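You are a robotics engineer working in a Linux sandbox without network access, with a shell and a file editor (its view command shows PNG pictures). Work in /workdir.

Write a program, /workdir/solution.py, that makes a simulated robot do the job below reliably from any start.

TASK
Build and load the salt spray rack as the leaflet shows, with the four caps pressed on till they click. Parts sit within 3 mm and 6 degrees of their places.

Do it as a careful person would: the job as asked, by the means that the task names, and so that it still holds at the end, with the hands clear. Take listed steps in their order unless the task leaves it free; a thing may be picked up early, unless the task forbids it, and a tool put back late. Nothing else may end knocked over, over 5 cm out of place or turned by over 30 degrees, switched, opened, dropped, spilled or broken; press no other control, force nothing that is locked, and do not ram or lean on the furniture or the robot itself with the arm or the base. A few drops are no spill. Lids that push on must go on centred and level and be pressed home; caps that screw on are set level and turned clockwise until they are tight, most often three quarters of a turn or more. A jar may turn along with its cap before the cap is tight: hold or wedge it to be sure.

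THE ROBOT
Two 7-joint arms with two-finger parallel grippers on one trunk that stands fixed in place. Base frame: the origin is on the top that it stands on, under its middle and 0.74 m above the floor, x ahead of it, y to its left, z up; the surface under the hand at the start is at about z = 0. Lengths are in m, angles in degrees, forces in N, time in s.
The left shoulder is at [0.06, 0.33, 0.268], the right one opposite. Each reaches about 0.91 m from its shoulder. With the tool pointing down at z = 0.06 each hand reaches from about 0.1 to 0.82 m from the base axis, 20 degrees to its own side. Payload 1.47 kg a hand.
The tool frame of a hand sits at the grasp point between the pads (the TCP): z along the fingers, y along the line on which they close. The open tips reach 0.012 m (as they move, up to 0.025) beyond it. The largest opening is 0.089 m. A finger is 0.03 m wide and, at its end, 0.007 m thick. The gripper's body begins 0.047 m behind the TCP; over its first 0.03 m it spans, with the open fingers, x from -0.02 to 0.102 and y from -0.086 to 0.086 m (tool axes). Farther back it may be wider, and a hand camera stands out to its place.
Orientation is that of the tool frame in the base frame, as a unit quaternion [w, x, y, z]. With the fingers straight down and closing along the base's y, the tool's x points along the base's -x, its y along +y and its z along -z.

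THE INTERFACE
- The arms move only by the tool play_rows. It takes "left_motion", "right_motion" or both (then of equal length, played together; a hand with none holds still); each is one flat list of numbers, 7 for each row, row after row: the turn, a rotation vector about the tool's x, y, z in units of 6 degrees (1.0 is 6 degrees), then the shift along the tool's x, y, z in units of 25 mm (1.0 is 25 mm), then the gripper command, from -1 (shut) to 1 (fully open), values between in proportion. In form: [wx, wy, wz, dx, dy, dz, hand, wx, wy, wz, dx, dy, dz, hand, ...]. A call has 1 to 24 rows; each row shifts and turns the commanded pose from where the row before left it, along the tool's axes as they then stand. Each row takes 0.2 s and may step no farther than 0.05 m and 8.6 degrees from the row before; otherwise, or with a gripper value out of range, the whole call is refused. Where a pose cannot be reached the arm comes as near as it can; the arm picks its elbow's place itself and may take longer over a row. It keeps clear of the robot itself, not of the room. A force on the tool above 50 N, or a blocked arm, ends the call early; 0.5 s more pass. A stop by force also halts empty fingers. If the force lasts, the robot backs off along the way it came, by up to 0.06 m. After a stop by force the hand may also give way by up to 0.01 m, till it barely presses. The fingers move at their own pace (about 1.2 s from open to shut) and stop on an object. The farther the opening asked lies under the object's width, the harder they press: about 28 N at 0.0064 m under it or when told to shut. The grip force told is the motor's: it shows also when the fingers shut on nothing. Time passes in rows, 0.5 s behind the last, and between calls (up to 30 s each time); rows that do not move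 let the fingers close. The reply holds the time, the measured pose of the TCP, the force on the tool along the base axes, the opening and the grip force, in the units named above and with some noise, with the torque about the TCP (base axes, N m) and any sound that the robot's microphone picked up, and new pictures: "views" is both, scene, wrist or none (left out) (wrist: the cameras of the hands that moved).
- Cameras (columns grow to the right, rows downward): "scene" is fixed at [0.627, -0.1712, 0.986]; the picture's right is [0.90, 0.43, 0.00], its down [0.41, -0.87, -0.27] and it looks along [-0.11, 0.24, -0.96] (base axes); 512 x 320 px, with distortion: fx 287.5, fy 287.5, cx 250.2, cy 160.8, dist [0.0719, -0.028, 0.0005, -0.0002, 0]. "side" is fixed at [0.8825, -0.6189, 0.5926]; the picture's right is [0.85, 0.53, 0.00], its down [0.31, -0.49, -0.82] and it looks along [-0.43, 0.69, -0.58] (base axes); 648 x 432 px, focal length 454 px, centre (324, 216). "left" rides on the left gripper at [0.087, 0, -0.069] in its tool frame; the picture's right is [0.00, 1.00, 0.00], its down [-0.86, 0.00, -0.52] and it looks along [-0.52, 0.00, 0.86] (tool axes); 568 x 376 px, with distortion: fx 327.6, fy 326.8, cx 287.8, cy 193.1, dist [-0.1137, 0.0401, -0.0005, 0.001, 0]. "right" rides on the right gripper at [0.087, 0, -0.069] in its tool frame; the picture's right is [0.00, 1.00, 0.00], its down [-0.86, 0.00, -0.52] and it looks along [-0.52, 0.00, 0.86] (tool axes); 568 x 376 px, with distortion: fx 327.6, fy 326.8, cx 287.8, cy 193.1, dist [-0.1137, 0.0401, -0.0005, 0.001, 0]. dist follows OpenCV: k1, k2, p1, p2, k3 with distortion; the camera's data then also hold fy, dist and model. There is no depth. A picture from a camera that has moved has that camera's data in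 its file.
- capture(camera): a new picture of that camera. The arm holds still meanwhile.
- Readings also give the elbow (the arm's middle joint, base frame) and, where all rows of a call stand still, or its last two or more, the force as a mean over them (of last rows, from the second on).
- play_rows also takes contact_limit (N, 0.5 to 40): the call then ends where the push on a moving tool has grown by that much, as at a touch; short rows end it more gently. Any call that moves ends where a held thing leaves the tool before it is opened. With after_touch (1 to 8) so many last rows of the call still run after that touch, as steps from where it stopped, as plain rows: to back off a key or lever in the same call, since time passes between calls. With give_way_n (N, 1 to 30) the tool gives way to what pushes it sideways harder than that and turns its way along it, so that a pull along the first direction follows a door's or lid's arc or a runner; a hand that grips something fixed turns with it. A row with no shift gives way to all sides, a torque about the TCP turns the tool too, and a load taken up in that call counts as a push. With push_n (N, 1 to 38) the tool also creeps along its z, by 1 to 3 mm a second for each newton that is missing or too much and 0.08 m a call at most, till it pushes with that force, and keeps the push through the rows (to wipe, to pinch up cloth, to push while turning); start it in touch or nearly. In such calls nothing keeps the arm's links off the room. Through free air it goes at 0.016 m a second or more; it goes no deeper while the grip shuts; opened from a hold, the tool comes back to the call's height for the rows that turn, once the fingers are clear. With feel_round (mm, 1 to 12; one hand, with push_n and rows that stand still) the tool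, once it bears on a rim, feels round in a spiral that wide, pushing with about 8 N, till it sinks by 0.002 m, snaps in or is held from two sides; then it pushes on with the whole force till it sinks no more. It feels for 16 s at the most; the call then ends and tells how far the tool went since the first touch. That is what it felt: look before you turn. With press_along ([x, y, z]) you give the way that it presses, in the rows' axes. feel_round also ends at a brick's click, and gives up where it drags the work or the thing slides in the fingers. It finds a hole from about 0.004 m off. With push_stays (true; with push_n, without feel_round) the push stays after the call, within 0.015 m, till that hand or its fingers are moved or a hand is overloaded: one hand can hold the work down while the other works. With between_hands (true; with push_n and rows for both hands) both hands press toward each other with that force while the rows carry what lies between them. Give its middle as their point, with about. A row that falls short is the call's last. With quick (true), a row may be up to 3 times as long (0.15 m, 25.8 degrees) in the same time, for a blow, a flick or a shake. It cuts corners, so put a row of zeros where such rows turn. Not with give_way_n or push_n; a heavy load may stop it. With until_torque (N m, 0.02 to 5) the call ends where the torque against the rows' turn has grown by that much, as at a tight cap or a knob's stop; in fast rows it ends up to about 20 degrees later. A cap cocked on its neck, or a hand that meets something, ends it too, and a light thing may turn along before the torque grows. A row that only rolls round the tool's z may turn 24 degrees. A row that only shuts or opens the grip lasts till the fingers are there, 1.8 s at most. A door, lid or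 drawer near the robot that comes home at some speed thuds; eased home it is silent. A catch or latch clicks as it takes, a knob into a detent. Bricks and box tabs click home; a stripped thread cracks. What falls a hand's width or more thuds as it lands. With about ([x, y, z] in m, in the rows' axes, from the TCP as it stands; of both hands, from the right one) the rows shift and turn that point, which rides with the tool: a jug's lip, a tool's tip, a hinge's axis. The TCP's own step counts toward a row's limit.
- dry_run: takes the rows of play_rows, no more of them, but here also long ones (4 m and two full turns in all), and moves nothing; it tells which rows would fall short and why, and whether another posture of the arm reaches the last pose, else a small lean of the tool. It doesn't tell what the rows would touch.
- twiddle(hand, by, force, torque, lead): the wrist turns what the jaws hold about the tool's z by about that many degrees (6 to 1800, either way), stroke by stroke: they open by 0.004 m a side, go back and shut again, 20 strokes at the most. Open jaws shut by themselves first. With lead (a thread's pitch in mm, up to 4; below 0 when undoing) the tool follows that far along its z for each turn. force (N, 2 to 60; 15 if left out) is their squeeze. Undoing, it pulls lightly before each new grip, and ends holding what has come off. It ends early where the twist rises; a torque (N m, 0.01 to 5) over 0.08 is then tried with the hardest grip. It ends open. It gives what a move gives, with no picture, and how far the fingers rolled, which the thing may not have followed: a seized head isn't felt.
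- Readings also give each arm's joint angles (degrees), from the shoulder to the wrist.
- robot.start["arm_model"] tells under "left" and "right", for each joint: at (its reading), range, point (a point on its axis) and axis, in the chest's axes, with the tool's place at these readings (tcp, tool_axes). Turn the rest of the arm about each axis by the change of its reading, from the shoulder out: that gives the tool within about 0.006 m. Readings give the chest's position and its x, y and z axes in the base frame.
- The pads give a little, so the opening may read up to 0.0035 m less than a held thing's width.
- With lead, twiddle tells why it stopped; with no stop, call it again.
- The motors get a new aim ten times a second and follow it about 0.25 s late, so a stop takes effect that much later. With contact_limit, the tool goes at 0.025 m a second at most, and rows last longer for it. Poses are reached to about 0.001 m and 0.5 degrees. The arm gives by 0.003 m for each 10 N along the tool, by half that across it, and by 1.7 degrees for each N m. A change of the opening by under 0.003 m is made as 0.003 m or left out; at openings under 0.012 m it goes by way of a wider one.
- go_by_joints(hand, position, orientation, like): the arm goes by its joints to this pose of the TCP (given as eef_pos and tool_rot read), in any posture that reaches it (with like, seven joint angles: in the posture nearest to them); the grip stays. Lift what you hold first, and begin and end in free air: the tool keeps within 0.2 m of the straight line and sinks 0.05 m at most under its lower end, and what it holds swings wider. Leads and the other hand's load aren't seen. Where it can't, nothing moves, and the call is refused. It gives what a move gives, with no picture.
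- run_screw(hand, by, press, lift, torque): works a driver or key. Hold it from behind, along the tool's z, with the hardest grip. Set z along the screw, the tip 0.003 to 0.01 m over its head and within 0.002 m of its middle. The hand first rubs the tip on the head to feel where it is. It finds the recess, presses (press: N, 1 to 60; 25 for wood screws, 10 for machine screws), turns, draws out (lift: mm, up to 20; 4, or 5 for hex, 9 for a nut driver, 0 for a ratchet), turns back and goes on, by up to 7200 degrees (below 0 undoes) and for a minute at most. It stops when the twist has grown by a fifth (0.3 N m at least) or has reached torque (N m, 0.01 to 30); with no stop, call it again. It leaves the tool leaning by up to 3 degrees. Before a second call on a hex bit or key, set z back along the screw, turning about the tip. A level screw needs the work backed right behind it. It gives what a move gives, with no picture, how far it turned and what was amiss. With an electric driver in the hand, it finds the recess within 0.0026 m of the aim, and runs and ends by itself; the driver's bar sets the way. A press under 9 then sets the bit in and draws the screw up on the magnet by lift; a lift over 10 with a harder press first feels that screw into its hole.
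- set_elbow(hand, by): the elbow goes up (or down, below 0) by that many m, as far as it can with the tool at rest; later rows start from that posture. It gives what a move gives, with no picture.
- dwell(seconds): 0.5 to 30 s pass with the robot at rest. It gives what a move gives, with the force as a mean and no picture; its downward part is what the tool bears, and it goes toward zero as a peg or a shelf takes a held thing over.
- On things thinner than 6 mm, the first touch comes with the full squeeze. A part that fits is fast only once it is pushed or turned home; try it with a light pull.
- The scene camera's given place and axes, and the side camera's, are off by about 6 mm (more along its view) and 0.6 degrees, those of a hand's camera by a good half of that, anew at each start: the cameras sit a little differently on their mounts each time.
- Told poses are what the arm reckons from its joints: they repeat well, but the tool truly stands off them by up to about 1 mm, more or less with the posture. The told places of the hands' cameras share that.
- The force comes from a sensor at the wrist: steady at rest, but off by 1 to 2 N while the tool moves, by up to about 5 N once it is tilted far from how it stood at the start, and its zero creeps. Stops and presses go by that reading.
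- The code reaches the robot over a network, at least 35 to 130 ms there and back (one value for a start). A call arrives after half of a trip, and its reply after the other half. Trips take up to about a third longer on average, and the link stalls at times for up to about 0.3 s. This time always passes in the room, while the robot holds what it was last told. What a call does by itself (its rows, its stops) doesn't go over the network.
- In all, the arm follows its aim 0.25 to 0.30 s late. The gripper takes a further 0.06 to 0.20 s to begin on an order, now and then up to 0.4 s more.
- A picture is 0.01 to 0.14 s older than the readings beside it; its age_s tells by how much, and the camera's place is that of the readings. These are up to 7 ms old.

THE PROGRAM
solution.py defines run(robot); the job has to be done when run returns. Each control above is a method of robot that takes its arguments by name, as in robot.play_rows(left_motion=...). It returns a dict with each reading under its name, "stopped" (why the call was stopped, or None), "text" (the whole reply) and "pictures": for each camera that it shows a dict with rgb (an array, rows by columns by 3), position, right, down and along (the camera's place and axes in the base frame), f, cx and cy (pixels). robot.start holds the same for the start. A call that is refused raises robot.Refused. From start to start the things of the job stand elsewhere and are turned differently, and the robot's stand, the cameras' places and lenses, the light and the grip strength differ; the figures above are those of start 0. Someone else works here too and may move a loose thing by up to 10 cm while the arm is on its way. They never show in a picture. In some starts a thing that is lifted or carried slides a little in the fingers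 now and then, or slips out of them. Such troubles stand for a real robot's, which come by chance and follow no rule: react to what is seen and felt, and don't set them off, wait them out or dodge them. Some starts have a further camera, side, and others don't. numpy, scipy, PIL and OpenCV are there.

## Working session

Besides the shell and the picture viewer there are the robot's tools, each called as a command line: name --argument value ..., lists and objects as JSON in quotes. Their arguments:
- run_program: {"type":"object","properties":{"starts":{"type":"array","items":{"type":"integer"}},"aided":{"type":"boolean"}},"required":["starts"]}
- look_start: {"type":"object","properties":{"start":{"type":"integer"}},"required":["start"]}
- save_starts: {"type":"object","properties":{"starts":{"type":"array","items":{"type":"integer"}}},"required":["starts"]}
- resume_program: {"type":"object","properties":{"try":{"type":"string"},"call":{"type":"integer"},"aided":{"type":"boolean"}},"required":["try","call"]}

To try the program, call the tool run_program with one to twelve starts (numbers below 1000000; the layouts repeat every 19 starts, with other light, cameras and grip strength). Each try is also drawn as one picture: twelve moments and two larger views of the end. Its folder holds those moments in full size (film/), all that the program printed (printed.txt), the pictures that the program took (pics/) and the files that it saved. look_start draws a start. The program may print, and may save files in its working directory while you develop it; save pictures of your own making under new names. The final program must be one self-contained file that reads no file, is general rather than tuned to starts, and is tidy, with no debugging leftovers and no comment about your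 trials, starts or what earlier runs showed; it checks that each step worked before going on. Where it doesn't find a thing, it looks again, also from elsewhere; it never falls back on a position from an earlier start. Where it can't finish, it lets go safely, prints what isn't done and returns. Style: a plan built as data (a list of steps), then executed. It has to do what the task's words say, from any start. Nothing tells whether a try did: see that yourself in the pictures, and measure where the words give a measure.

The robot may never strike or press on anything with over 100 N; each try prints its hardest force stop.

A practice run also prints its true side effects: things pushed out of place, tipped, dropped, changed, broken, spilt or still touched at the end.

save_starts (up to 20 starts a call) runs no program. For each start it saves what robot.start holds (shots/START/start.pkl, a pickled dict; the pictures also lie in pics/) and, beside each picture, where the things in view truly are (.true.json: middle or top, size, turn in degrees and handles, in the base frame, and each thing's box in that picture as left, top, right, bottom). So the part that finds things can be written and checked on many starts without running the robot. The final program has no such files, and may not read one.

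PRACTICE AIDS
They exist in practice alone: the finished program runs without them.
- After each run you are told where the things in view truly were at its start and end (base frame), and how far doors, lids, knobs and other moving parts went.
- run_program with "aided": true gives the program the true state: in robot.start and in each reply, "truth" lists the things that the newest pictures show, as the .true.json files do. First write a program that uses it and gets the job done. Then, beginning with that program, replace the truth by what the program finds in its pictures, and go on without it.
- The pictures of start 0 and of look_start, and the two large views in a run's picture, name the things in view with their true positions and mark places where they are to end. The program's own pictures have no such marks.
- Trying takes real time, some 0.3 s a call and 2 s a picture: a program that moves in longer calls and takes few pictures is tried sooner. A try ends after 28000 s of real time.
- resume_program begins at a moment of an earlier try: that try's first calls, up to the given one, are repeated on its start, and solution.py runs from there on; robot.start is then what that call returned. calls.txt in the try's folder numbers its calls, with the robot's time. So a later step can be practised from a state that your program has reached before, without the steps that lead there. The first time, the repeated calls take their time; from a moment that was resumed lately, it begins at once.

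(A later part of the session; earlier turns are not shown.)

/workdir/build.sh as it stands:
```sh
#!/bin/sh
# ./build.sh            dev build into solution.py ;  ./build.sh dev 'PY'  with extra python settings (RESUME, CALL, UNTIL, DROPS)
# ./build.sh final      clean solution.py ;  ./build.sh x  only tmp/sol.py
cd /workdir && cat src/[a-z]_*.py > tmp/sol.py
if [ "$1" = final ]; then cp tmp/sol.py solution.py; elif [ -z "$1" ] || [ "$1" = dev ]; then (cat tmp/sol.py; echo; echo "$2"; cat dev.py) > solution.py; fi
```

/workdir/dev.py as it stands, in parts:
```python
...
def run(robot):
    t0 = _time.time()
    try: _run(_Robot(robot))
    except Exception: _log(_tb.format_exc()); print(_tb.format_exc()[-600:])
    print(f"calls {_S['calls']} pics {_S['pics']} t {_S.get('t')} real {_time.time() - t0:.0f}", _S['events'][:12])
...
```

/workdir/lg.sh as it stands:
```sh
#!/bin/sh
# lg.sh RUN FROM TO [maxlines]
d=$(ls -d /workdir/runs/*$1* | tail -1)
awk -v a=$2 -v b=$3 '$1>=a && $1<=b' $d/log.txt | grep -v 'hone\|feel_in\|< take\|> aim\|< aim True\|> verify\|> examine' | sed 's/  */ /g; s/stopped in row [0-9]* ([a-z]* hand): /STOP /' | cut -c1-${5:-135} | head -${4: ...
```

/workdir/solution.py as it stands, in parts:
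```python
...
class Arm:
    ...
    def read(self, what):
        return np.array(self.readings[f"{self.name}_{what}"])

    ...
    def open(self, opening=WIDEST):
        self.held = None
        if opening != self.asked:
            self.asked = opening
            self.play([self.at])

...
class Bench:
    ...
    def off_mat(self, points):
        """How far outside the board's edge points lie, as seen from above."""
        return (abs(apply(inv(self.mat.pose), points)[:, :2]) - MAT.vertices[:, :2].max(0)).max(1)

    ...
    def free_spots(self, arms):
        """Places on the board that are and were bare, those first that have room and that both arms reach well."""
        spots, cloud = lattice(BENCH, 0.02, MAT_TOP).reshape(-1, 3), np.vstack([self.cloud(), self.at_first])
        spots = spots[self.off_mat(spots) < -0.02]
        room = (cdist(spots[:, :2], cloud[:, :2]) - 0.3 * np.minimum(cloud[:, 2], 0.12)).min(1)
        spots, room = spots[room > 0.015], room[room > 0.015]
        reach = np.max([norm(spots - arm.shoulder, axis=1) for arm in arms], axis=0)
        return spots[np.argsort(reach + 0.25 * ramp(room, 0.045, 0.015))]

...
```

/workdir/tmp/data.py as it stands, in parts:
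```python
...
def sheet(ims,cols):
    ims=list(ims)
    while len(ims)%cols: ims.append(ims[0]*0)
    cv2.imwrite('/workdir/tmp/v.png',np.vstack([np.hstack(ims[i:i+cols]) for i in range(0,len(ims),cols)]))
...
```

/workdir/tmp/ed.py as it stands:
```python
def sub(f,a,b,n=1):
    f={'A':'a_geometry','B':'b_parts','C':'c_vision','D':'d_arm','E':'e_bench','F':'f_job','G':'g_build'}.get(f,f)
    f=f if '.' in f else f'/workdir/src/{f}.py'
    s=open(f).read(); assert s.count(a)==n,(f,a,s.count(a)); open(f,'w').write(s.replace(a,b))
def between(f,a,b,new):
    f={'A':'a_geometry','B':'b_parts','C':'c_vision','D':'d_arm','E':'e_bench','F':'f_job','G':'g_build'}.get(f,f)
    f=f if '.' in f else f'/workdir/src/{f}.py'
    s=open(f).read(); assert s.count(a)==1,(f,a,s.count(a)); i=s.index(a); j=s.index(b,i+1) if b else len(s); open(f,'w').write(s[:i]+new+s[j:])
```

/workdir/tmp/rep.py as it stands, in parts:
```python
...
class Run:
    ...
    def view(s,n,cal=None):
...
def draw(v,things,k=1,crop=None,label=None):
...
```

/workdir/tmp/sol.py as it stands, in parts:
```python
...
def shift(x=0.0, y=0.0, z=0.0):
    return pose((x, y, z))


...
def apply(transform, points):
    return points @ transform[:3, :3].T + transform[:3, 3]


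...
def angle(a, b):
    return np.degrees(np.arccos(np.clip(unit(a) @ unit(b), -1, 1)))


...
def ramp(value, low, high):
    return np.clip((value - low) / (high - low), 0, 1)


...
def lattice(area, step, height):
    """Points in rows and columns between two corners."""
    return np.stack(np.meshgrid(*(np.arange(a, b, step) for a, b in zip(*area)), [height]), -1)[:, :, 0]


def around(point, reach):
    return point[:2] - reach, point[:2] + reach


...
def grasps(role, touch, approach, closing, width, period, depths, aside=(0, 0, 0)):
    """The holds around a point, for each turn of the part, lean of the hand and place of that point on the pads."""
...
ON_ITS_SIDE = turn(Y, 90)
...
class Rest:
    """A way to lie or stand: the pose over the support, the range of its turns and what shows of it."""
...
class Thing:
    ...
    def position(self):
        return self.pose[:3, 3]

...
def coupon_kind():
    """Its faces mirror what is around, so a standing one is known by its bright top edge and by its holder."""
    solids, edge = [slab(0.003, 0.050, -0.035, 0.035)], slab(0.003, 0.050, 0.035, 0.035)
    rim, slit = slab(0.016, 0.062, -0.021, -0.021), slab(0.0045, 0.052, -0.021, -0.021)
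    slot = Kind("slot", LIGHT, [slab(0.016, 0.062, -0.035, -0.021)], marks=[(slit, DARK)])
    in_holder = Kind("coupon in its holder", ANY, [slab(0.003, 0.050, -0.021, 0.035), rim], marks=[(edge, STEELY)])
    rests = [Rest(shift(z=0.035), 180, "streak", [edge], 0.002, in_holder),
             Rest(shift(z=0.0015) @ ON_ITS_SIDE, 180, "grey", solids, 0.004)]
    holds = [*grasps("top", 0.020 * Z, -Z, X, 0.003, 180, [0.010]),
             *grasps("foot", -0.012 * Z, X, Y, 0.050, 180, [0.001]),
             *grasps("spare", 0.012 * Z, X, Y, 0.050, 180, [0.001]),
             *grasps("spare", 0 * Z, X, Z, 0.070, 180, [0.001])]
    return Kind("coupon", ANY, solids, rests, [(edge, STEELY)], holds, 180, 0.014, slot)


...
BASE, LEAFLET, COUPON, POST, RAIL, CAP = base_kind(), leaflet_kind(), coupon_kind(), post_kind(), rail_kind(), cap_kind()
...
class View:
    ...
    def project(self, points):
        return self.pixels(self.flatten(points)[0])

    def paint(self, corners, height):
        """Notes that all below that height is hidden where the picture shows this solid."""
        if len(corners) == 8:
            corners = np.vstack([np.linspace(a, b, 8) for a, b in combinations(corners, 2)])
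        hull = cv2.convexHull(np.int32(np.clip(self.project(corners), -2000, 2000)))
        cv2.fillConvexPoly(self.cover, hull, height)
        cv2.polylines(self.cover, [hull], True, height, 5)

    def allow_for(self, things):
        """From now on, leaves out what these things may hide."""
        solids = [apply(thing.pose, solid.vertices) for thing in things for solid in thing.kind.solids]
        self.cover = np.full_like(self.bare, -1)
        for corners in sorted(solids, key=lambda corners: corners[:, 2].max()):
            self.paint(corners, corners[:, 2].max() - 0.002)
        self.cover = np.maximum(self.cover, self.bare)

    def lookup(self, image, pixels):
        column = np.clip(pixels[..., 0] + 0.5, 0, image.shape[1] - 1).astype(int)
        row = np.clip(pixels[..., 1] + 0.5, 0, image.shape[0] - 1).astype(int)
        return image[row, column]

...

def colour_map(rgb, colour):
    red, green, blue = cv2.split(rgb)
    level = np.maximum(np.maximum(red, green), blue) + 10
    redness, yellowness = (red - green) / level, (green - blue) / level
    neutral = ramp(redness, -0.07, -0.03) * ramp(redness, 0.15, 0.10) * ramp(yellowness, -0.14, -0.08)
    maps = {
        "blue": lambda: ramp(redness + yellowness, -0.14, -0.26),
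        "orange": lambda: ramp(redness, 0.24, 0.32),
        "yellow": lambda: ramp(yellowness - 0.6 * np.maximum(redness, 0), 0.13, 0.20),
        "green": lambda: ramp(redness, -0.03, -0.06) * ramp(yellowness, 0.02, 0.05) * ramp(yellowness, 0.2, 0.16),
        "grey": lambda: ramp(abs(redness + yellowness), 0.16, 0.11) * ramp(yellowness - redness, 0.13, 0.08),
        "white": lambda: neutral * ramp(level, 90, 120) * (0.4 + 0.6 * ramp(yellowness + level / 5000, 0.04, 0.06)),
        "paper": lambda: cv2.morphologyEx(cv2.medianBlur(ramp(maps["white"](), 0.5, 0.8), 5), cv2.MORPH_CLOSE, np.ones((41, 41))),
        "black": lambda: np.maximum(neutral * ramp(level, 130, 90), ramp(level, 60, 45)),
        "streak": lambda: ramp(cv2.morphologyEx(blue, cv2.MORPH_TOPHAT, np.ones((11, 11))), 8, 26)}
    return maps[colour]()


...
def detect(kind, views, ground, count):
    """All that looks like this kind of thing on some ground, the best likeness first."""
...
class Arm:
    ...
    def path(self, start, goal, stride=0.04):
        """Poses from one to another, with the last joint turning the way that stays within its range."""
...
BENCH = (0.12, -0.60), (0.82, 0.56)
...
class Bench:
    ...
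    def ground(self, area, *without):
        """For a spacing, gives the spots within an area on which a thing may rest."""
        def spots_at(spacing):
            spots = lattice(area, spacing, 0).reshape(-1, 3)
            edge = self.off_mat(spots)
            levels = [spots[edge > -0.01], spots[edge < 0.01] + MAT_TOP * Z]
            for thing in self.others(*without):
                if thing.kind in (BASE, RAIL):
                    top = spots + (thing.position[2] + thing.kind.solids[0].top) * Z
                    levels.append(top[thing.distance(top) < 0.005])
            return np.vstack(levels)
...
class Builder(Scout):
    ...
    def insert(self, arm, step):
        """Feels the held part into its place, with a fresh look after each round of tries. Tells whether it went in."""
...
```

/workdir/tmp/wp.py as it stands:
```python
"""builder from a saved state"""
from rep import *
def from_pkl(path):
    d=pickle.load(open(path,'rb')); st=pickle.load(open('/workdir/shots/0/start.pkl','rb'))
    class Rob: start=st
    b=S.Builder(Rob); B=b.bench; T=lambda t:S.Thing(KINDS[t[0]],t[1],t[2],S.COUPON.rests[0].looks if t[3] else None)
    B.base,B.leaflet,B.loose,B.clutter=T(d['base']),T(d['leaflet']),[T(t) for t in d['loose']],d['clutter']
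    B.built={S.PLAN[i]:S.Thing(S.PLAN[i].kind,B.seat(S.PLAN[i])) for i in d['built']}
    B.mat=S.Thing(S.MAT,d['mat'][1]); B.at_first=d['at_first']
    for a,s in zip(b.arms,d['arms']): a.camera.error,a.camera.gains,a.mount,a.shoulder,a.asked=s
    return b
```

View /workdir/tmp/v.png

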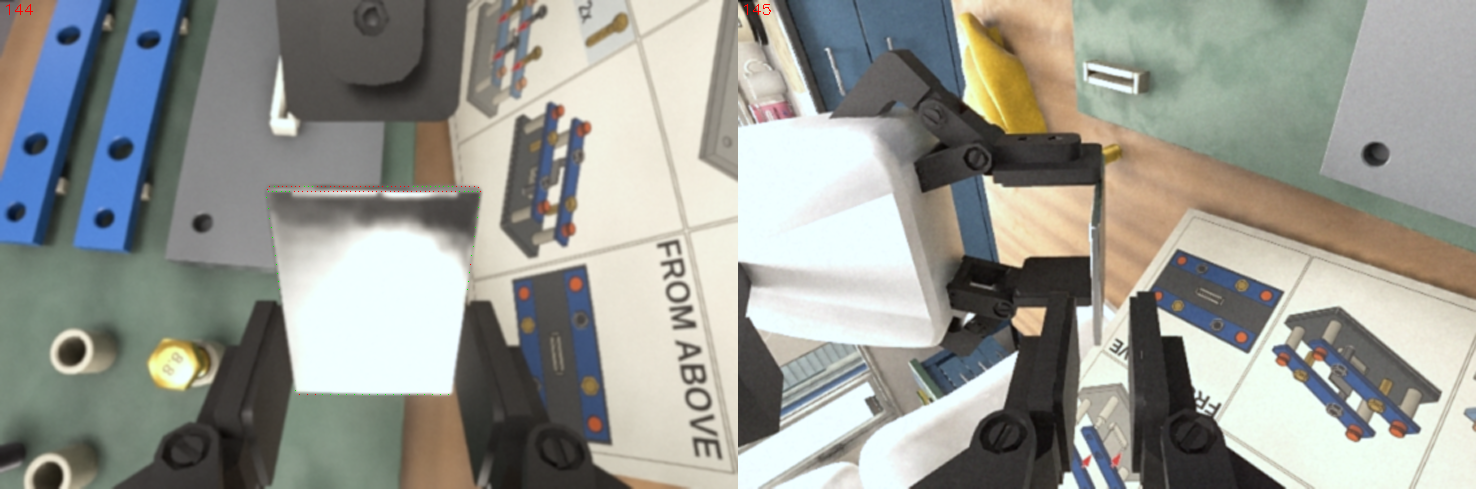

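```bash
cd /workdir && cat > tmp/e1.py <<'E'
from ed import *
sub('B','''             Rest(shift(z=0.0015) @ ON_ITS_SIDE, 180, "grey", solids, 0.004)]''','''             *(Rest(shift(z=0.0015) @ ON_ITS_SIDE, 180, colour, solids, 0.004) for colour in ("grey", "glossy"))]''')
sub('B','''             *grasps("foot", -0.012 * Z, X, Y, 0.050, 180, [0.001]),
             *grasps("spare", 0.012 * Z, X, Y, 0.050, 180, [0.001]),
             *grasps("spare", 0 * Z, X, Z, 0.070, 180, [0.001])]''','''             *grasps("foot", -0.012 * Z, X, Y, 0.050, 180, [0.009, 0.003]),
             *grasps("spare", 0.012 * Z, X, Y, 0.050, 180, [0.009, 0.003]),
             *grasps("spare", 0 * Z, X, Z, 0.070, 180, [0.003])]''')
sub('C','''        "streak": lambda''','''        "glossy": lambda: maps["grey"]() * ramp(cv2.morphologyEx(blue, cv2.MORPH_TOPHAT, np.ones((111, 111))), 15, 35),
        "streak": lambda''')
sub('E','spots = lattice(area, spacing, 0).reshape(-1, 3)\n            edge','spots = lattice(np.clip(area, *BENCH), spacing, 0).reshape(-1, 3)\n            edge')
E
cd tmp && python3 e1.py && cd .. && ./build.sh x && cat > tmp/t31.py <<'E'
from wp import *
import time
def test(run,pk,groups,truth):
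    R=Run(run); b=from_pkl(R.d+'/'+pk); B=b.bench
    for ns in groups:
        B.loose=[t for t in B.loose if t.kind is not S.COUPON]
        vs=[R.view(n) for n in ns]
        for v in vs: v.allow_for(B.things)
        t0=time.time()
        f=S.detect(S.COUPON,vs,B.ground(S.around(np.array(truth)/1e3,0.14)),4)
        print(run,ns,f'{time.time()-t0:.0f}s',[f"{np.round(t.position*1e3)} t{S.angle(t.axis,S.Z):.0f} s{t.score:.2f}" for t in f[:3]],'truth',truth)
test('019_start144','b_0140.pkl',[(87,92,95),(98,101,106),(109,112,115,119,122,127,130,133,137,140)],(476,-41,36))
R=Run('019_start139'); print([n for n in sorted(R.files) if 158<n<200])
ns=[n for n in sorted(R.files) if 158<n<200]
test('019_start139','b_0095.pkl',[ns[:3],ns[3:6]],(387,83,36))
R=Run('019_start142'); ns=[n for n in sorted(R.files) if 86<n<144]
test('019_start142','b_0143.pkl',[ns[:3],ns[3:6],ns[6:]],(398,94,20))
R=Run('019_start133'); ns=[n for n in sorted(R.files) if 86<n<108]
test('019_start133','b_0107.pkl',[ns[:3],ns[3:6]],(367,210,12))
E
cd tmp && OMP_NUM_THREADS=1 python3 t31.py
```

```text
019_start144 (87, 92, 95) 2s ['[411.  -4.  33.] t90 s0.49', '[352. 100.  41.] t11 s0.46', '[ 481. -184.   34.] t91 s0.35'] truth (476, -41, 36)
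019_start144 (98, 101, 106) 2s ['[412.  -4.  33.] t90 s0.52', '[ 482. -101.   34.] t90 s0.21', '[ 403. -100.   34.] t90 s0.18'] truth (476, -41, 36)
019_start144 (109, 112, 115, 119, 122, 127, 130, 133, 137, 140) 4s ['[ 402. -185.   32.] t90 s0.69', '[401. -15.  31.] t95 s0.42', '[402. -95.  34.] t90 s0.18'] truth (476, -41, 36)
[162, 165, 169, 172, 179]
019_start139 [162, 165, 169] 1s ['[387.  82.  36.] t91 s0.83', '[247. 204.  34.] t0 s0.40', '[358.   1.  43.] t4 s0.36'] truth (387, 83, 36)
019_start139 [172, 179] 1s ['[480. 186.  45.] t0 s0.39', '[480. -11.  45.] t0 s0.22', '[259. 218.  35.] t0 s0.20'] truth (387, 83, 36)
019_start142 [90, 95, 98] 1s ['[431.  35.  33.] t91 s0.54', '[351.  35.  34.] t91 s0.40', '[518. 183.  45.] t0 s0.31'] truth (398, 94, 20)
019_start142 [102, 105, 109] 1s ['[294. 207.  32.] t5 s0.28', '[352.  35.  34.] t90 s0.27', '[352.  35.  34.] t90 s0.25'] truth (398, 94, 20)
019_start142 [112, 115, 118, 122, 125, 130, 133, 136, 140, 143] 3s ['[351.  35.  33.] t89 s0.63', '[394. 105.  14.] t90 s0.40', '[394. 105.  14.] t90 s0.40'] truth (398, 94, 20)
019_start133 [90, 93, 96] 1s ['[366. 210.  12.] t91 s0.95', '[366. 210.  12.] t91 s0.95', '[479.  85.  33.] t90 s0.51'] truth (367, 210, 12)
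019_start133 [100, 103, 107] 1s ['[366. 209.  12.] t89 s0.89', '[366. 209.  12.] t89 s0.89', '[413. 285.  43.] t4 s0.31'] truth (367, 210, 12)
```

```bash
cd /workdir/tmp && cat > t32.py <<'E'
from wp import *
ims=[]
for run,ns in (('019_start144',(87,92,95,98,101,106)),('019_start142',(90,95,98,102,105,109))):
    R=Run(run)
    for n in ns:
        v=R.view(n); m=S.colour_map(v.rgb,'glossy'); g=S.colour_map(v.rgb,'grey')
        ims.append(cv2.resize(np.uint8(np.dstack([g,m,m])*255),None,fx=.65,fy=.65))
sheet(ims,4)
R=Run('019_start144')
for n in (87,92,95,98,101,106):
    v=R.view(n); print(n, v.lookup(v.rgb,v.project(np.array([[.476,-.041,.037],[.44,-.15,.034]]))))
E
python3 t32.py
```

```text
87 [[242.2 256.8 263.9]
 [153.8 154.3 155.5]]
92 [[188.  185.  183.2]
 [ 98.2  97.2  96. ]]
95 [[218.7 218.8 221.8]
 [132.1 131.3 133.8]]
98 [[206.6 205.3 202.3]
 [122.1 122.1 123.3]]
101 [[228.2 228.8 231.7]
 [151.7 152.4 154.1]]
106 [[205.6 204.  205.6]
 [135.7 136.3 137.8]]
```

View /workdir/tmp/v.png

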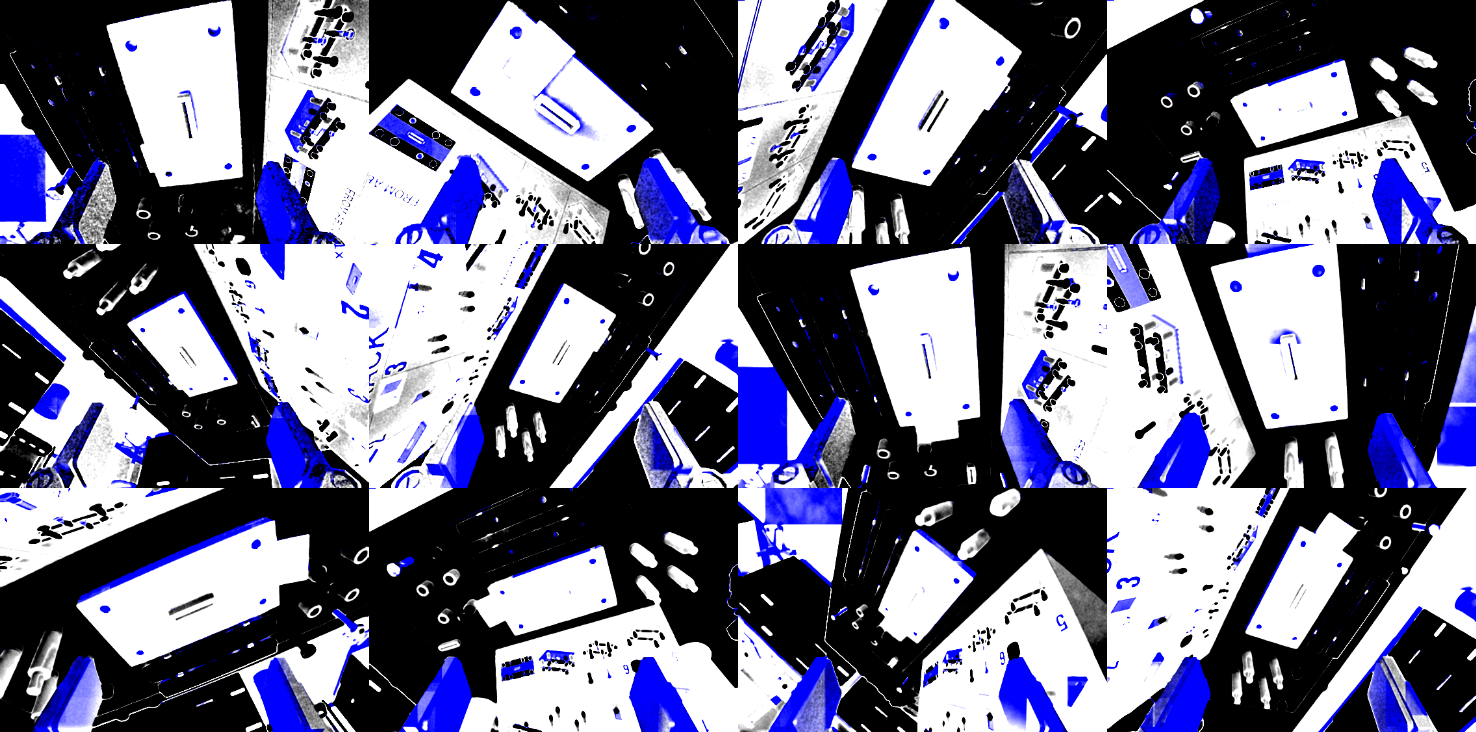

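```bash
cd /workdir && cat > tmp/e1.py <<'E'
from ed import *
sub('C','''        "glossy": lambda: maps["grey"]() * ramp(cv2.morphologyEx(blue, cv2.MORPH_TOPHAT, np.ones((111, 111))), 15, 35),
''','''        "glossy": lambda: maps["grey"]() * ramp(level / local_mean(level, maps["grey"]() * (level > 70) * (level < 215)), 1.1, 1.25),
''')
sub('C','''def colour_map(rgb, colour):''','''def local_mean(image, weights):
    return (cv2.blur(image * weights, (151, 151)) + 1) / (cv2.blur(weights, (151, 151)) + 0.01)


def colour_map(rgb, colour):''')
between('C','    def paint(self, corners, height):','    def lookup(self','''    def paint(self, corners, height, filled=True):
        """Notes that all below that height is hidden where the picture shows this solid, or just its rim."""
        if len(corners) <= 8:
            corners = np.vstack([np.linspace(a, b, 8) for a, b in combinations(corners, 2)])
        hull = cv2.convexHull(np.int32(np.clip(self.project(corners), -2000, 2000)))
        cv2.polylines(self.cover, [hull], True, height, 5)
        if filled:
            cv2.fillConvexPoly(self.cover, hull, height)

    def allow_for(self, things):
        """From now on, leaves out what these things may hide, and the rim of the base, which could pass for a part's."""
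        solids = [apply(thing.pose, solid.vertices) for thing in things for solid in thing.kind.solids]
        self.cover = np.full_like(self.bare, -1)
        for corners in sorted(solids, key=lambda corners: corners[:, 2].max()):
            self.paint(corners, corners[:, 2].max() - 0.002)
        for base in (thing for thing in things if thing.kind is BASE):
            plate = apply(base.pose, BASE.solids[0].vertices)
            self.paint(plate[plate[:, 2] > base.position[2]], plate[:, 2].max() + 0.006, filled=False)
        self.cover = np.maximum(self.cover, self.bare)

''')
E
cd tmp && cat ed.py && python3 e1.py && cd .. && ./build.sh x && cd tmp && grep -n "def lookup" sol.py; OMP_NUM_THREADS=1 python3 t31.py
```

```text
def sub(f,a,b,n=1):
    f={'A':'a_geometry','B':'b_parts','C':'c_vision','D':'d_arm','E':'e_bench','F':'f_job','G':'g_build'}.get(f,f)
    f=f if '.' in f else f'/workdir/src/{f}.py'
    s=open(f).read(); assert s.count(a)==n,(f,a,s.count(a)); open(f,'w').write(s.replace(a,b))
def between(f,a,b,new):
    f={'A':'a_geometry','B':'b_parts','C':'c_vision','D':'d_arm','E':'e_bench','F':'f_job','G':'g_build'}.get(f,f)
    f=f if '.' in f else f'/workdir/src/{f}.py'
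    s=open(f).read(); assert s.count(a)==1,(f,a,s.count(a)); i=s.index(a); j=s.index(b,i+1) if b else len(s); open(f,'w').write(s[:i]+new+s[j:])
451:    def lookup(self, image, pixels):
019_start144 (87, 92, 95) 1s ['[477. -41.  37.] t90 s0.76', '[352. 100.  41.] t11 s0.46', '[472.  68.  45.] t0 s0.09'] truth (476, -41, 36)
019_start144 (98, 101, 106) 1s ['[479. -41.  36.] t90 s0.81', '[407. -79.  69.] t0 s0.16', '[ 430. -103.   45.] t0 s0.12'] truth (476, -41, 36)
019_start144 (109, 112, 115, 119, 122, 127, 130, 133, 137, 140) 2s ['[477. -42.  36.] t90 s0.80', '[595. -75.  63.] t0 s0.10', '[546.  37.  44.] t0 s0.09'] truth (476, -41, 36)
[162, 165, 169, 172, 179]
019_start139 [162, 165, 169] 1s ['[247. 204.  34.] t0 s0.40', '[358.   1.  43.] t4 s0.36', '[387.  82.  36.] t90 s0.31'] truth (387, 83, 36)
019_start139 [172, 179] 1s ['[387.  81.  35.] t89 s0.47', '[480. 186.  45.] t0 s0.39', '[480. -11.  45.] t0 s0.27'] truth (387, 83, 36)
019_start142 [90, 95, 98] 1s ['[398.  93.  22.] t92 s1.00', '[518. 183.  45.] t0 s0.31', '[345. 169.  45.] t0 s0.14'] truth (398, 94, 20)
019_start142 [102, 105, 109] 1s ['[404. 111.  13.] t90 s0.31', '[294. 207.  32.] t5 s0.28', '[358. -36.  69.] t0 s0.13'] truth (398, 94, 20)
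019_start142 [112, 115, 118, 122, 125, 130, 133, 136, 140, 143] 2s ['[394. 105.  14.] t90 s0.40', '[436. 117.  45.] t0 s0.14', '[513.  70.  45.] t0 s0.12'] truth (398, 94, 20)
019_start133 [90, 93, 96] 1s ['[366. 210.  12.] t91 s0.95', '[486. 257.  45.] t0 s0.23', '[360. 323.   2.] t90 s0.11'] truth (367, 210, 12)
019_start133 [100, 103, 107] 1s ['[366. 209.  12.] t89 s0.89', '[413. 285.  43.] t4 s0.31', '[426. 285.  45.] t0 s0.19'] truth (367, 210, 12)
```

```bash
cd /workdir && ./lg.sh 019_start151 613 860 120 160 | grep -v "carry_rack\|> insert\|< insert\|> lower\|< lower\|sight"
```

```text
 613 . l [345.9 -93.3 213.3] F [0.5, 0.3, -0.3] w 0.032 thud 
 613 INJECTED DROP black bolt [352.7 101. 162.5]
 613 !! insert injected black bolt
 613 > mend injected black bolt
 614 > hunt black bolt [345.6 -93.8 171. ]
 625 adopt black bolt[600.9 123.8 29.3] t0 s0.75
 625 adopt UNMATCHED TRUTH [320. 167. 18.] t90
 636 set_elbow right
 637 adopt black bolt[600.9 123.8 29.3] t0 s0.75 | black bolt[314. 159.8 21.5] t90 s0.43
 637 adopt UNMATCHED TRUTH [320. 167. 18.] t90
 637 > inspect
 637 > find_rack
 646 track rail [v640, v643, v646] d[-0.3 -0.9 0.3] r[ 0. -0. 0.3] s0.92
 646 < find_rack [v640, v643, v646] 
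 646 > attempt black bolt into the near rail
 650 set_elbow right
 658 < examine black bolt[600.8 123.4 29.8] t1 s0.71
 658 > take black bolt into the near rail black bolt[600.8 123.4 29.8] t1 s0.71
 658 choose_grasp 0.6 left top/0 c0.0 open40
 663 track black bolt [v663] d[-0.2 0.7 -0. ] r[ 0.1 -0.1 -0.8] s0.56
 668 . l [600.4 123.7 72.3] F [0.5, 0.4, -0.2] w 0.0403 
 670 close_on True left top/0 w24.0 F27.6 off[-0. -0.7 -0.1] tw39
 675 track black bolt [v675] d[-0.2 -1. -0.3] r[ 0.3 -1.5 0. ] s0.89
 676 . l [345.2 -93.6 180.7] F [0.6, 0.5, -1.5] w 0.024 
 681 . l [345.8 -92.4 130. ] F [0.4, 0.3, -0.1] w 0.024 STOP the force on the to
 684 > attempt yellow bolt into the near rail
 690 < examine yellow bolt[338.8 93.9 19.6] t85 s0.71
 690 > take yellow bolt into the near rail yellow bolt[338.8 93.9 19.6] t85 s0.71
 690 choose_grasp 10.3 left spare/0 c1.2 open76
 694 track yellow bolt [v694] d[-1.3 -2. 0.1] r[-0. -0. -0.8] s0.57
 699 . l [348.1 107.7 46.1] F [-0.4, 0.7, 1.5] w 0.0765 STOP the force on the too
 700 !! take the fingers did not get hold of the yellow bolt
 700 > mend the fingers did not get hold of the yellow bolt
 700 > attempt yellow bolt into the near rail
 707 < examine yellow bolt[520.9 168.1 40. ] t1 s0.63
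 707 > take yellow bolt into the near rail yellow bolt[520.9 168.1 40. ] t1 s0.63
 707 choose_grasp 0.6 left top/0 c0.0 open40
 712 track yellow bolt [v712] d[-0.9 -0.2 -0.2] r[-0.1 0.2 1.2] s0.71
 717 . l [520.7 166.7 82.3] F [0.5, 0.4, -0.3] w 0.0403 
 719 close_on True left top/0 w24.0 F28.0 off[-0.2 -0.2 0.7] tw28
 724 track yellow bolt [v724] d[-0.2 0.4 -0.3] r[-0.1 -1.5 -0. ] s0.82
 725 . l [346.2 -4.1 182.9] F [0.5, 0.3, -1.6] w 0.024 
 730 . l [345.6 -3.2 129.9] F [-0.2, 0.3, 0.2] w 0.024 STOP the force on the to
 733 > attempt yellow bolt into the far rail
 742 < examine yellow bolt[338.7 93.7 18.6] t85 s0.77
 742 > take yellow bolt into the far rail yellow bolt[338.7 93.7 18.6] t85 s0.77
 742 choose_grasp 12.6 left spare/0 c1.2 open76
 748 track yellow bolt [v748] d[ 0.4 0.9 -0.1] r[0. 0. 0.3] s0.66
 751 . l [349.1 110.6 35.9] F [-1.2, 0.0, 1.7] w 0.0755 
 752 . l [352.2 111.8 39.8] F [0.8, 3.7, 9.0] w 0.0579 
 753 . l [352.2 111.7 39.8] F [0.9, 3.6, 8.9] w 0.0579 
 753 close_on True left spare/0 w57.9 F23.4 off[-0.3 1.8 5.1] tw99
 754 . l [349.3 110.6 53.9] F [0.3, 0.2, -0.3] w 0.0 STOP the held thing left 
 754 !! take the yellow bolt left the fingers
 754 > mend the yellow bolt left the fingers
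 755 > hunt yellow bolt [337.8 92.6 32.5]
 765 set_elbow left
 766 adopt yellow bolt[343.2 92.8 21.4] t85 s0.75
 766 > inspect
 766 > find_rack
 775 track rail [v769, v772, v775] d[-0.4 0.3 0.7] r[ 0. -0. -0.2] s0.99
 775 < find_rack [v769, v772, v775] 
 775 > attempt yellow bolt into the far rail
 781 < examine yellow bolt[343. 93.6 19.7] t85 s0.72
 781 > take yellow bolt into the far rail yellow bolt[343. 93.6 19.7] t85 s0.72
 781 choose_grasp 12.2 left spare/0 c1.2 open76
 785 track yellow bolt [v785] d[-1.6 -2.7 0. ] r[-0. -0. -2.5] s0.61
 790 . l [351.6 108.1 44.9] F [0.6, 1.7, -0.7] w 0.0762 STOP the force on the too
 791 !! take the fingers did not get hold of the yellow bolt
 791 > mend the fingers did not get hold of the yellow bolt
 791 > attempt yellow bolt into the far rail
 801 < examine yellow bolt[342.7 93.3 20.4] t85 s0.77
 801 > take yellow bolt into the far rail yellow bolt[342.7 93.3 20.4] t85 s0.77
 801 choose_grasp 14.4 left spare/0 c1.2 open76
 806 track yellow bolt [v806] d[-0.9 -1.3 -0.2] r[-0. -0. -1.3] s0.62
 810 . l [350.8 108.8 37. ] F [0.3, 0.0, -0.1] w 0.0762 
 812 close_on True left spare/0 w60.2 F26.9 off[ 0.7 -0.2 1.4] tw-84
 813 > set_down left
 818 . l [439.4 284.1 39.1] F [0.2, 0.0, 0.2] w 0.0602 STOP the force on the too
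 820 > attempt yellow bolt into the far rail
 835 < examine yellow bolt[420.4 279. 19.2] t85 s0.56
 835 > take yellow bolt into the far rail yellow bolt[420.4 279. 19.2] t85 s0.56
 835 choose_grasp 3.6 left foot/0 c0.0 open32
 840 track yellow bolt [v840] d[-0.3 2. -0.4] r[-0. -0. 0.7] s0.68
 845 . l [422.6 271.9 37.4] F [0.7, 0.3, -0.1] w 0.0323 
 847 close_on True left foot/0 w15.4 F28.0 off[-0.3 -0.8 -0.4] tw59
 848 > hand_over left yellow bolt into the far rail
 855 track yellow bolt [v855] d[-0. 0.6 -0.5] r[ 0. -1.9 0. ] s0.67
```

```bash
cd /workdir && ls runs/019_start142/b_*.pkl && ./build.sh dev "RESUME='/workdir/runs/019_start142/b_0289.pkl'; CALL=289; UNTIL=14"
```

```text
runs/019_start142/b_0061.pkl
runs/019_start142/b_0143.pkl
runs/019_start142/b_0173.pkl
runs/019_start142/b_0197.pkl
runs/019_start142/b_0235.pkl
runs/019_start142/b_0258.pkl
runs/019_start142/b_0289.pkl
runs/019_start142/b_0313.pkl
runs/019_start142/b_0339.pkl
runs/019_start142/b_0370.pkl
runs/019_start142/b_0394.pkl
runs/019_start142/b_0418.pkl
```

resume_program --try "019_start142" --call 289 --aided true

```text
start 142: the program ran to its end; ended at 583 s after 113 calls; force stops 0; side effects: none; picture: runs/020_start142/film.png
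truly, at the start (base frame, m): steel coupon middle [0.345, 0.25, 0.045], turned 90.0 degrees; rack post middle [0.355, -0.23, 0.058], turned 90.0 degrees; rack post middle [0.355, -0.295, 0.058], turned 90.0 degrees; rack post middle [0.425, -0.23, 0.058], turned 90.0 degrees; rack post middle [0.425, -0.295, 0.058], turned 90.0 degrees; hanging rail middle [0.503, -0.05, 0.023], turned 90.0 degrees; yellow zinc specimen bolt middle [0.425, 0.13, 0.04], turned 90.0 degrees; black oxide specimen bolt middle [0.274, 0.29, 0.03], turned -36.0 degrees; hanging rail middle [0.565, -0.05, 0.023], turned 90.0 degrees; yellow zinc specimen bolt middle [0.557, 0.102, 0.04], turned 38.0 degrees; black oxide specimen bolt middle [0.561, 0.2, 0.04], turned 110.0 degrees; post cap middle [0.617, -0.28, 0.009], turned 145.0 degrees; post cap middle [0.608, -0.201, 0.009], turned -135.0 degrees; post cap middle [0.528, -0.377, 0.019], turned -169.0 degrees; post cap middle [0.507, -0.249, 0.019], turned -33.0 degrees; rack base middle [0.39, -0.05, 0.029], turned 90.0 degrees
truly, at the end (base frame, m): steel coupon middle [0.39, -0.049, 0.069], turned -90.0 degrees; rack post middle [0.355, -0.23, 0.058], turned 90.0 degrees; rack post middle [0.355, -0.295, 0.058], turned 90.0 degrees; rack post middle [0.425, -0.23, 0.058], turned 90.0 degrees; rack post middle [0.425, -0.295, 0.058], turned 90.0 degrees; hanging rail middle [0.503, -0.05, 0.023], turned 90.0 degrees; yellow zinc specimen bolt middle [0.425, 0.13, 0.04], turned 90.0 degrees; black oxide specimen bolt middle [0.274, 0.29, 0.03], turned -36.0 degrees; hanging rail middle [0.565, -0.05, 0.023], turned 90.0 degrees; yellow zinc specimen bolt middle [0.557, 0.102, 0.04], turned 38.0 degrees; black oxide specimen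 bolt middle [0.561, 0.2, 0.04], turned 110.0 degrees; post cap middle [0.617, -0.28, 0.009], turned 145.0 degrees; post cap middle [0.608, -0.201, 0.009], turned -135.0 degrees; post cap middle [0.528, -0.377, 0.019], turned -169.0 degrees; post cap middle [0.507, -0.249, 0.019], turned -33.0 degrees; rack base middle [0.39, -0.05, 0.029], turned 90.0 degrees
(robot))
         ~~~~^^^^^^^^^^^^^^^
  File "solution.py", line 1642, in run
    reason = builder.persist(lambda: builder.survey(next(offsets)) or True, 3) or builder.persist(builder.advance, 12)
                                                                                  ~~~~~~~~~~~~~~~^^^^^^^^^^^^^^^^^^^^^
  File "solution.py", line 1632, in persist
    if action():
       ~~~~~~^^
  File "solution.py", line 1763, in _advance2
    if len(self.undone) <= globals().get('UNTIL', -1): raise _Enough()
                                                       ^^^^^^^^^^^^^^^
<run_path>._Enough

calls 402 pics 14 t 583.2 real 197 ['313:the fingers did not get hold of the coupon']
```

```bash
cd /workdir && ./lg.sh 020_start142 289 410 60 170
```

```text
 289 > attempt coupon into the slot
 299 < examine coupon[421.4 281.9 11.8] t89 s0.75
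 299 > take coupon into the slot coupon[421.4 281.9 11.8] t89 s0.75
 299 choose_grasp 5.5 left foot/0 c0.7 open66
 304 track coupon [v304] d[-0.6 1.1 -0.6] r[-0.1 0. -0.3] s0.57
 309 . l [410.8 290.2 31.7] F [-0.4, 0.1, 0.8] w 0.066 STOP the force on the too
 310 . l [411.3 288.3 37.2] F [-0.6, 0.1, 1.6] w 0.0 STOP the held thing left 
 311 close_on False left foot/0 w0.0 F22.6 off[-1.9 -1.4 6.2] tw35
 313 !! take the fingers did not get hold of the coupon
 313 > mend the fingers did not get hold of the coupon
 313 > attempt coupon into the slot
 323 < examine coupon[436. 294.5 12.2] t89 s0.76
 323 > take coupon into the slot coupon[436. 294.5 12.2] t89 s0.76
 323 choose_grasp 6.6 left spare/0 c0.0 open86
 328 track coupon [v328] d[-0.4 -0.4 -0.1] r[-0.1 0.1 0.6] s0.98
 333 . l [434.9 293.8 27.9] F [-0.3, -0.2, 0.0] w 0.0884 
 335 close_on True left spare/0 w70.4 F27.1 off[-1.2 0.8 1.8] tw-51
 336 > set_down left
 341 . l [421. 281.8 29.8] F [-0.7, 0.2, 0.8] w 0.0704 STOP the force on the to
 343 > attempt coupon into the slot
 353 < examine coupon[421.3 280.4 11.8] t89 s0.65
 353 > take coupon into the slot coupon[421.3 280.4 11.8] t89 s0.65
 353 choose_grasp 4.5 left foot/0 c0.7 open66
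 358 track coupon [v358] d[-0.8 -0.6 -0.6] r[ 0.1 -0.1 0.1] s0.81
 363 . l [412. 270.8 31.6] F [-0.3, 0.2, 0.0] w 0.066 
 364 . l [411.6 271.5 33. ] F [-2.5, 0.3, 6.4] w 0.0499 
 365 . l [411.7 271.5 33. ] F [-3.0, 0.7, 6.3] w 0.0499 
 365 close_on True left foot/0 w49.9 F27.6 off[-0.2 -0. 1.9] tw-53
 366 > hand_over left coupon into the slot
 373 track coupon [v373] d[-0.5 0.3 0.8] r[-0.2 -0.2 0.5] s0.74
 379 . r [337.7 92.1 196.1] F [0.8, -1.0, 0.9] w 0.0143 
 381 close_on True right top/0 w3.3 F24.8 off[-0.7 0.7 -0. ] tw45
 385 < hand_over right 
 385 > insert right coupon into the slot
 389 track coupon [v389] d[-0.1 0.1 -2.4] r[ 0.1 -0.8 0. ] s0.82
 389 carry_rack base[390.5 -50.1 22. ] t0 s0.55 by [-0.1 0.2 0. ] yaw -0.01
 390 . r [389. -49.9 120.5] F [0.9, -0.1, -0.1] w 0.0029 
 393 > lower right coupon into the slot
 394 . r [390.6 -49.6 100.4] F [0.5, -0.4, 0.7] w 0.0029 STOP the force on the t
 394 < lower True 
 394 < insert True 
 396 sight coupon into the slot [] coupon[390.5 -50.1 69. ] t0 s0.00 off [ 0. -0. 0.]
 402 sight coupon into the slot [v399, v402] coupon[390.8 -49.6 69.4] t0 s0.65 off [0.2 0.5 0.4]
 402 Traceback (most recent call last):
```

```bash
cd /workdir && python3 -c "
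import sys; sys.path.insert(0,'tmp')
from rep import *
R=Run('020_start142'); print(sorted(R.files))
o=[]
for n in (304,328,358):
    v=R.view(n); o.append(draw(v,[t for t in v.things if t.kind is S.COUPON],1.5,(([t for t in v.things if t.kind is S.COUPON][0]).position,500,420)))
sheet(o,3)"
```

```text
[294, 299, 304, 318, 323, 328, 348, 353, 358, 373, 374, 389, 399, 402]
```

View /workdir/tmp/v.png

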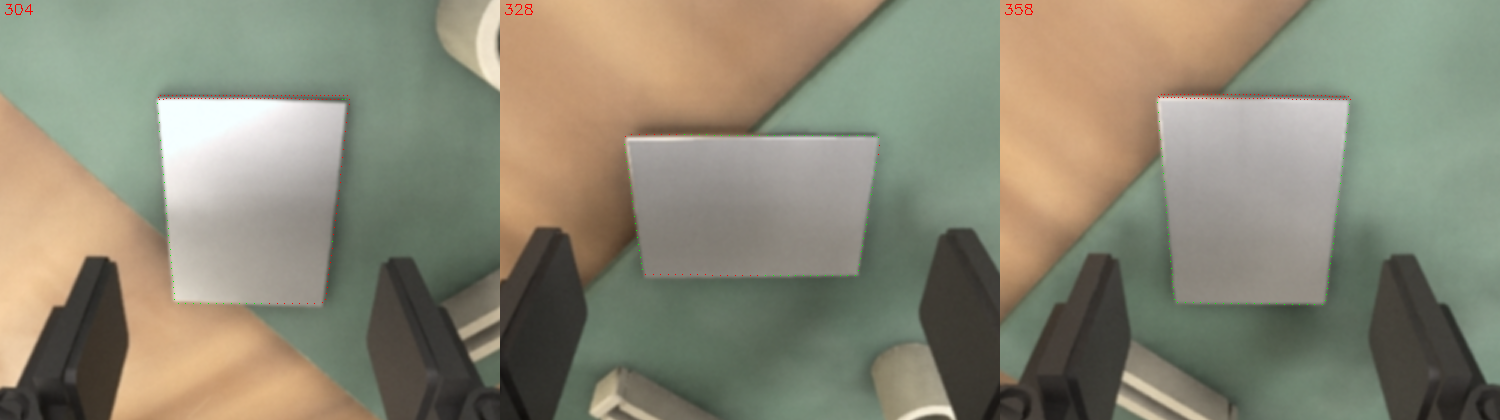

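```bash
cd /workdir && cat > tmp/e1.py <<'E'
from ed import *
sub('E','np.argsort(reach + 0.25 * ramp(room, 0.045, 0.015))','np.argsort(reach + 0.25 * ramp(room, 0.045, 0.015) + 0.12 * ramp(self.off_mat(spots), -0.055, -0.02))')
E
cd tmp && python3 e1.py && cd .. && ./build.sh dev "DROPS={0:.4,1:.6,2:.6,3:.6,4:.6}; UNTIL=10; ROWS=(0,12)" && sed -i 's/    except Exception: _log(_tb.format_exc()); print/    except _Enough: print("enough")\n    except Exception: _log(_tb.format_exc()); print/' dev.py && ./build.sh dev "DROPS={0:.4,1:.6,2:.6,3:.6,4:.6}; UNTIL=10; ROWS=(0,12)" && python3 -c "import ast;ast.parse(open('solution.py').read())"
```

```text
(no output)
```

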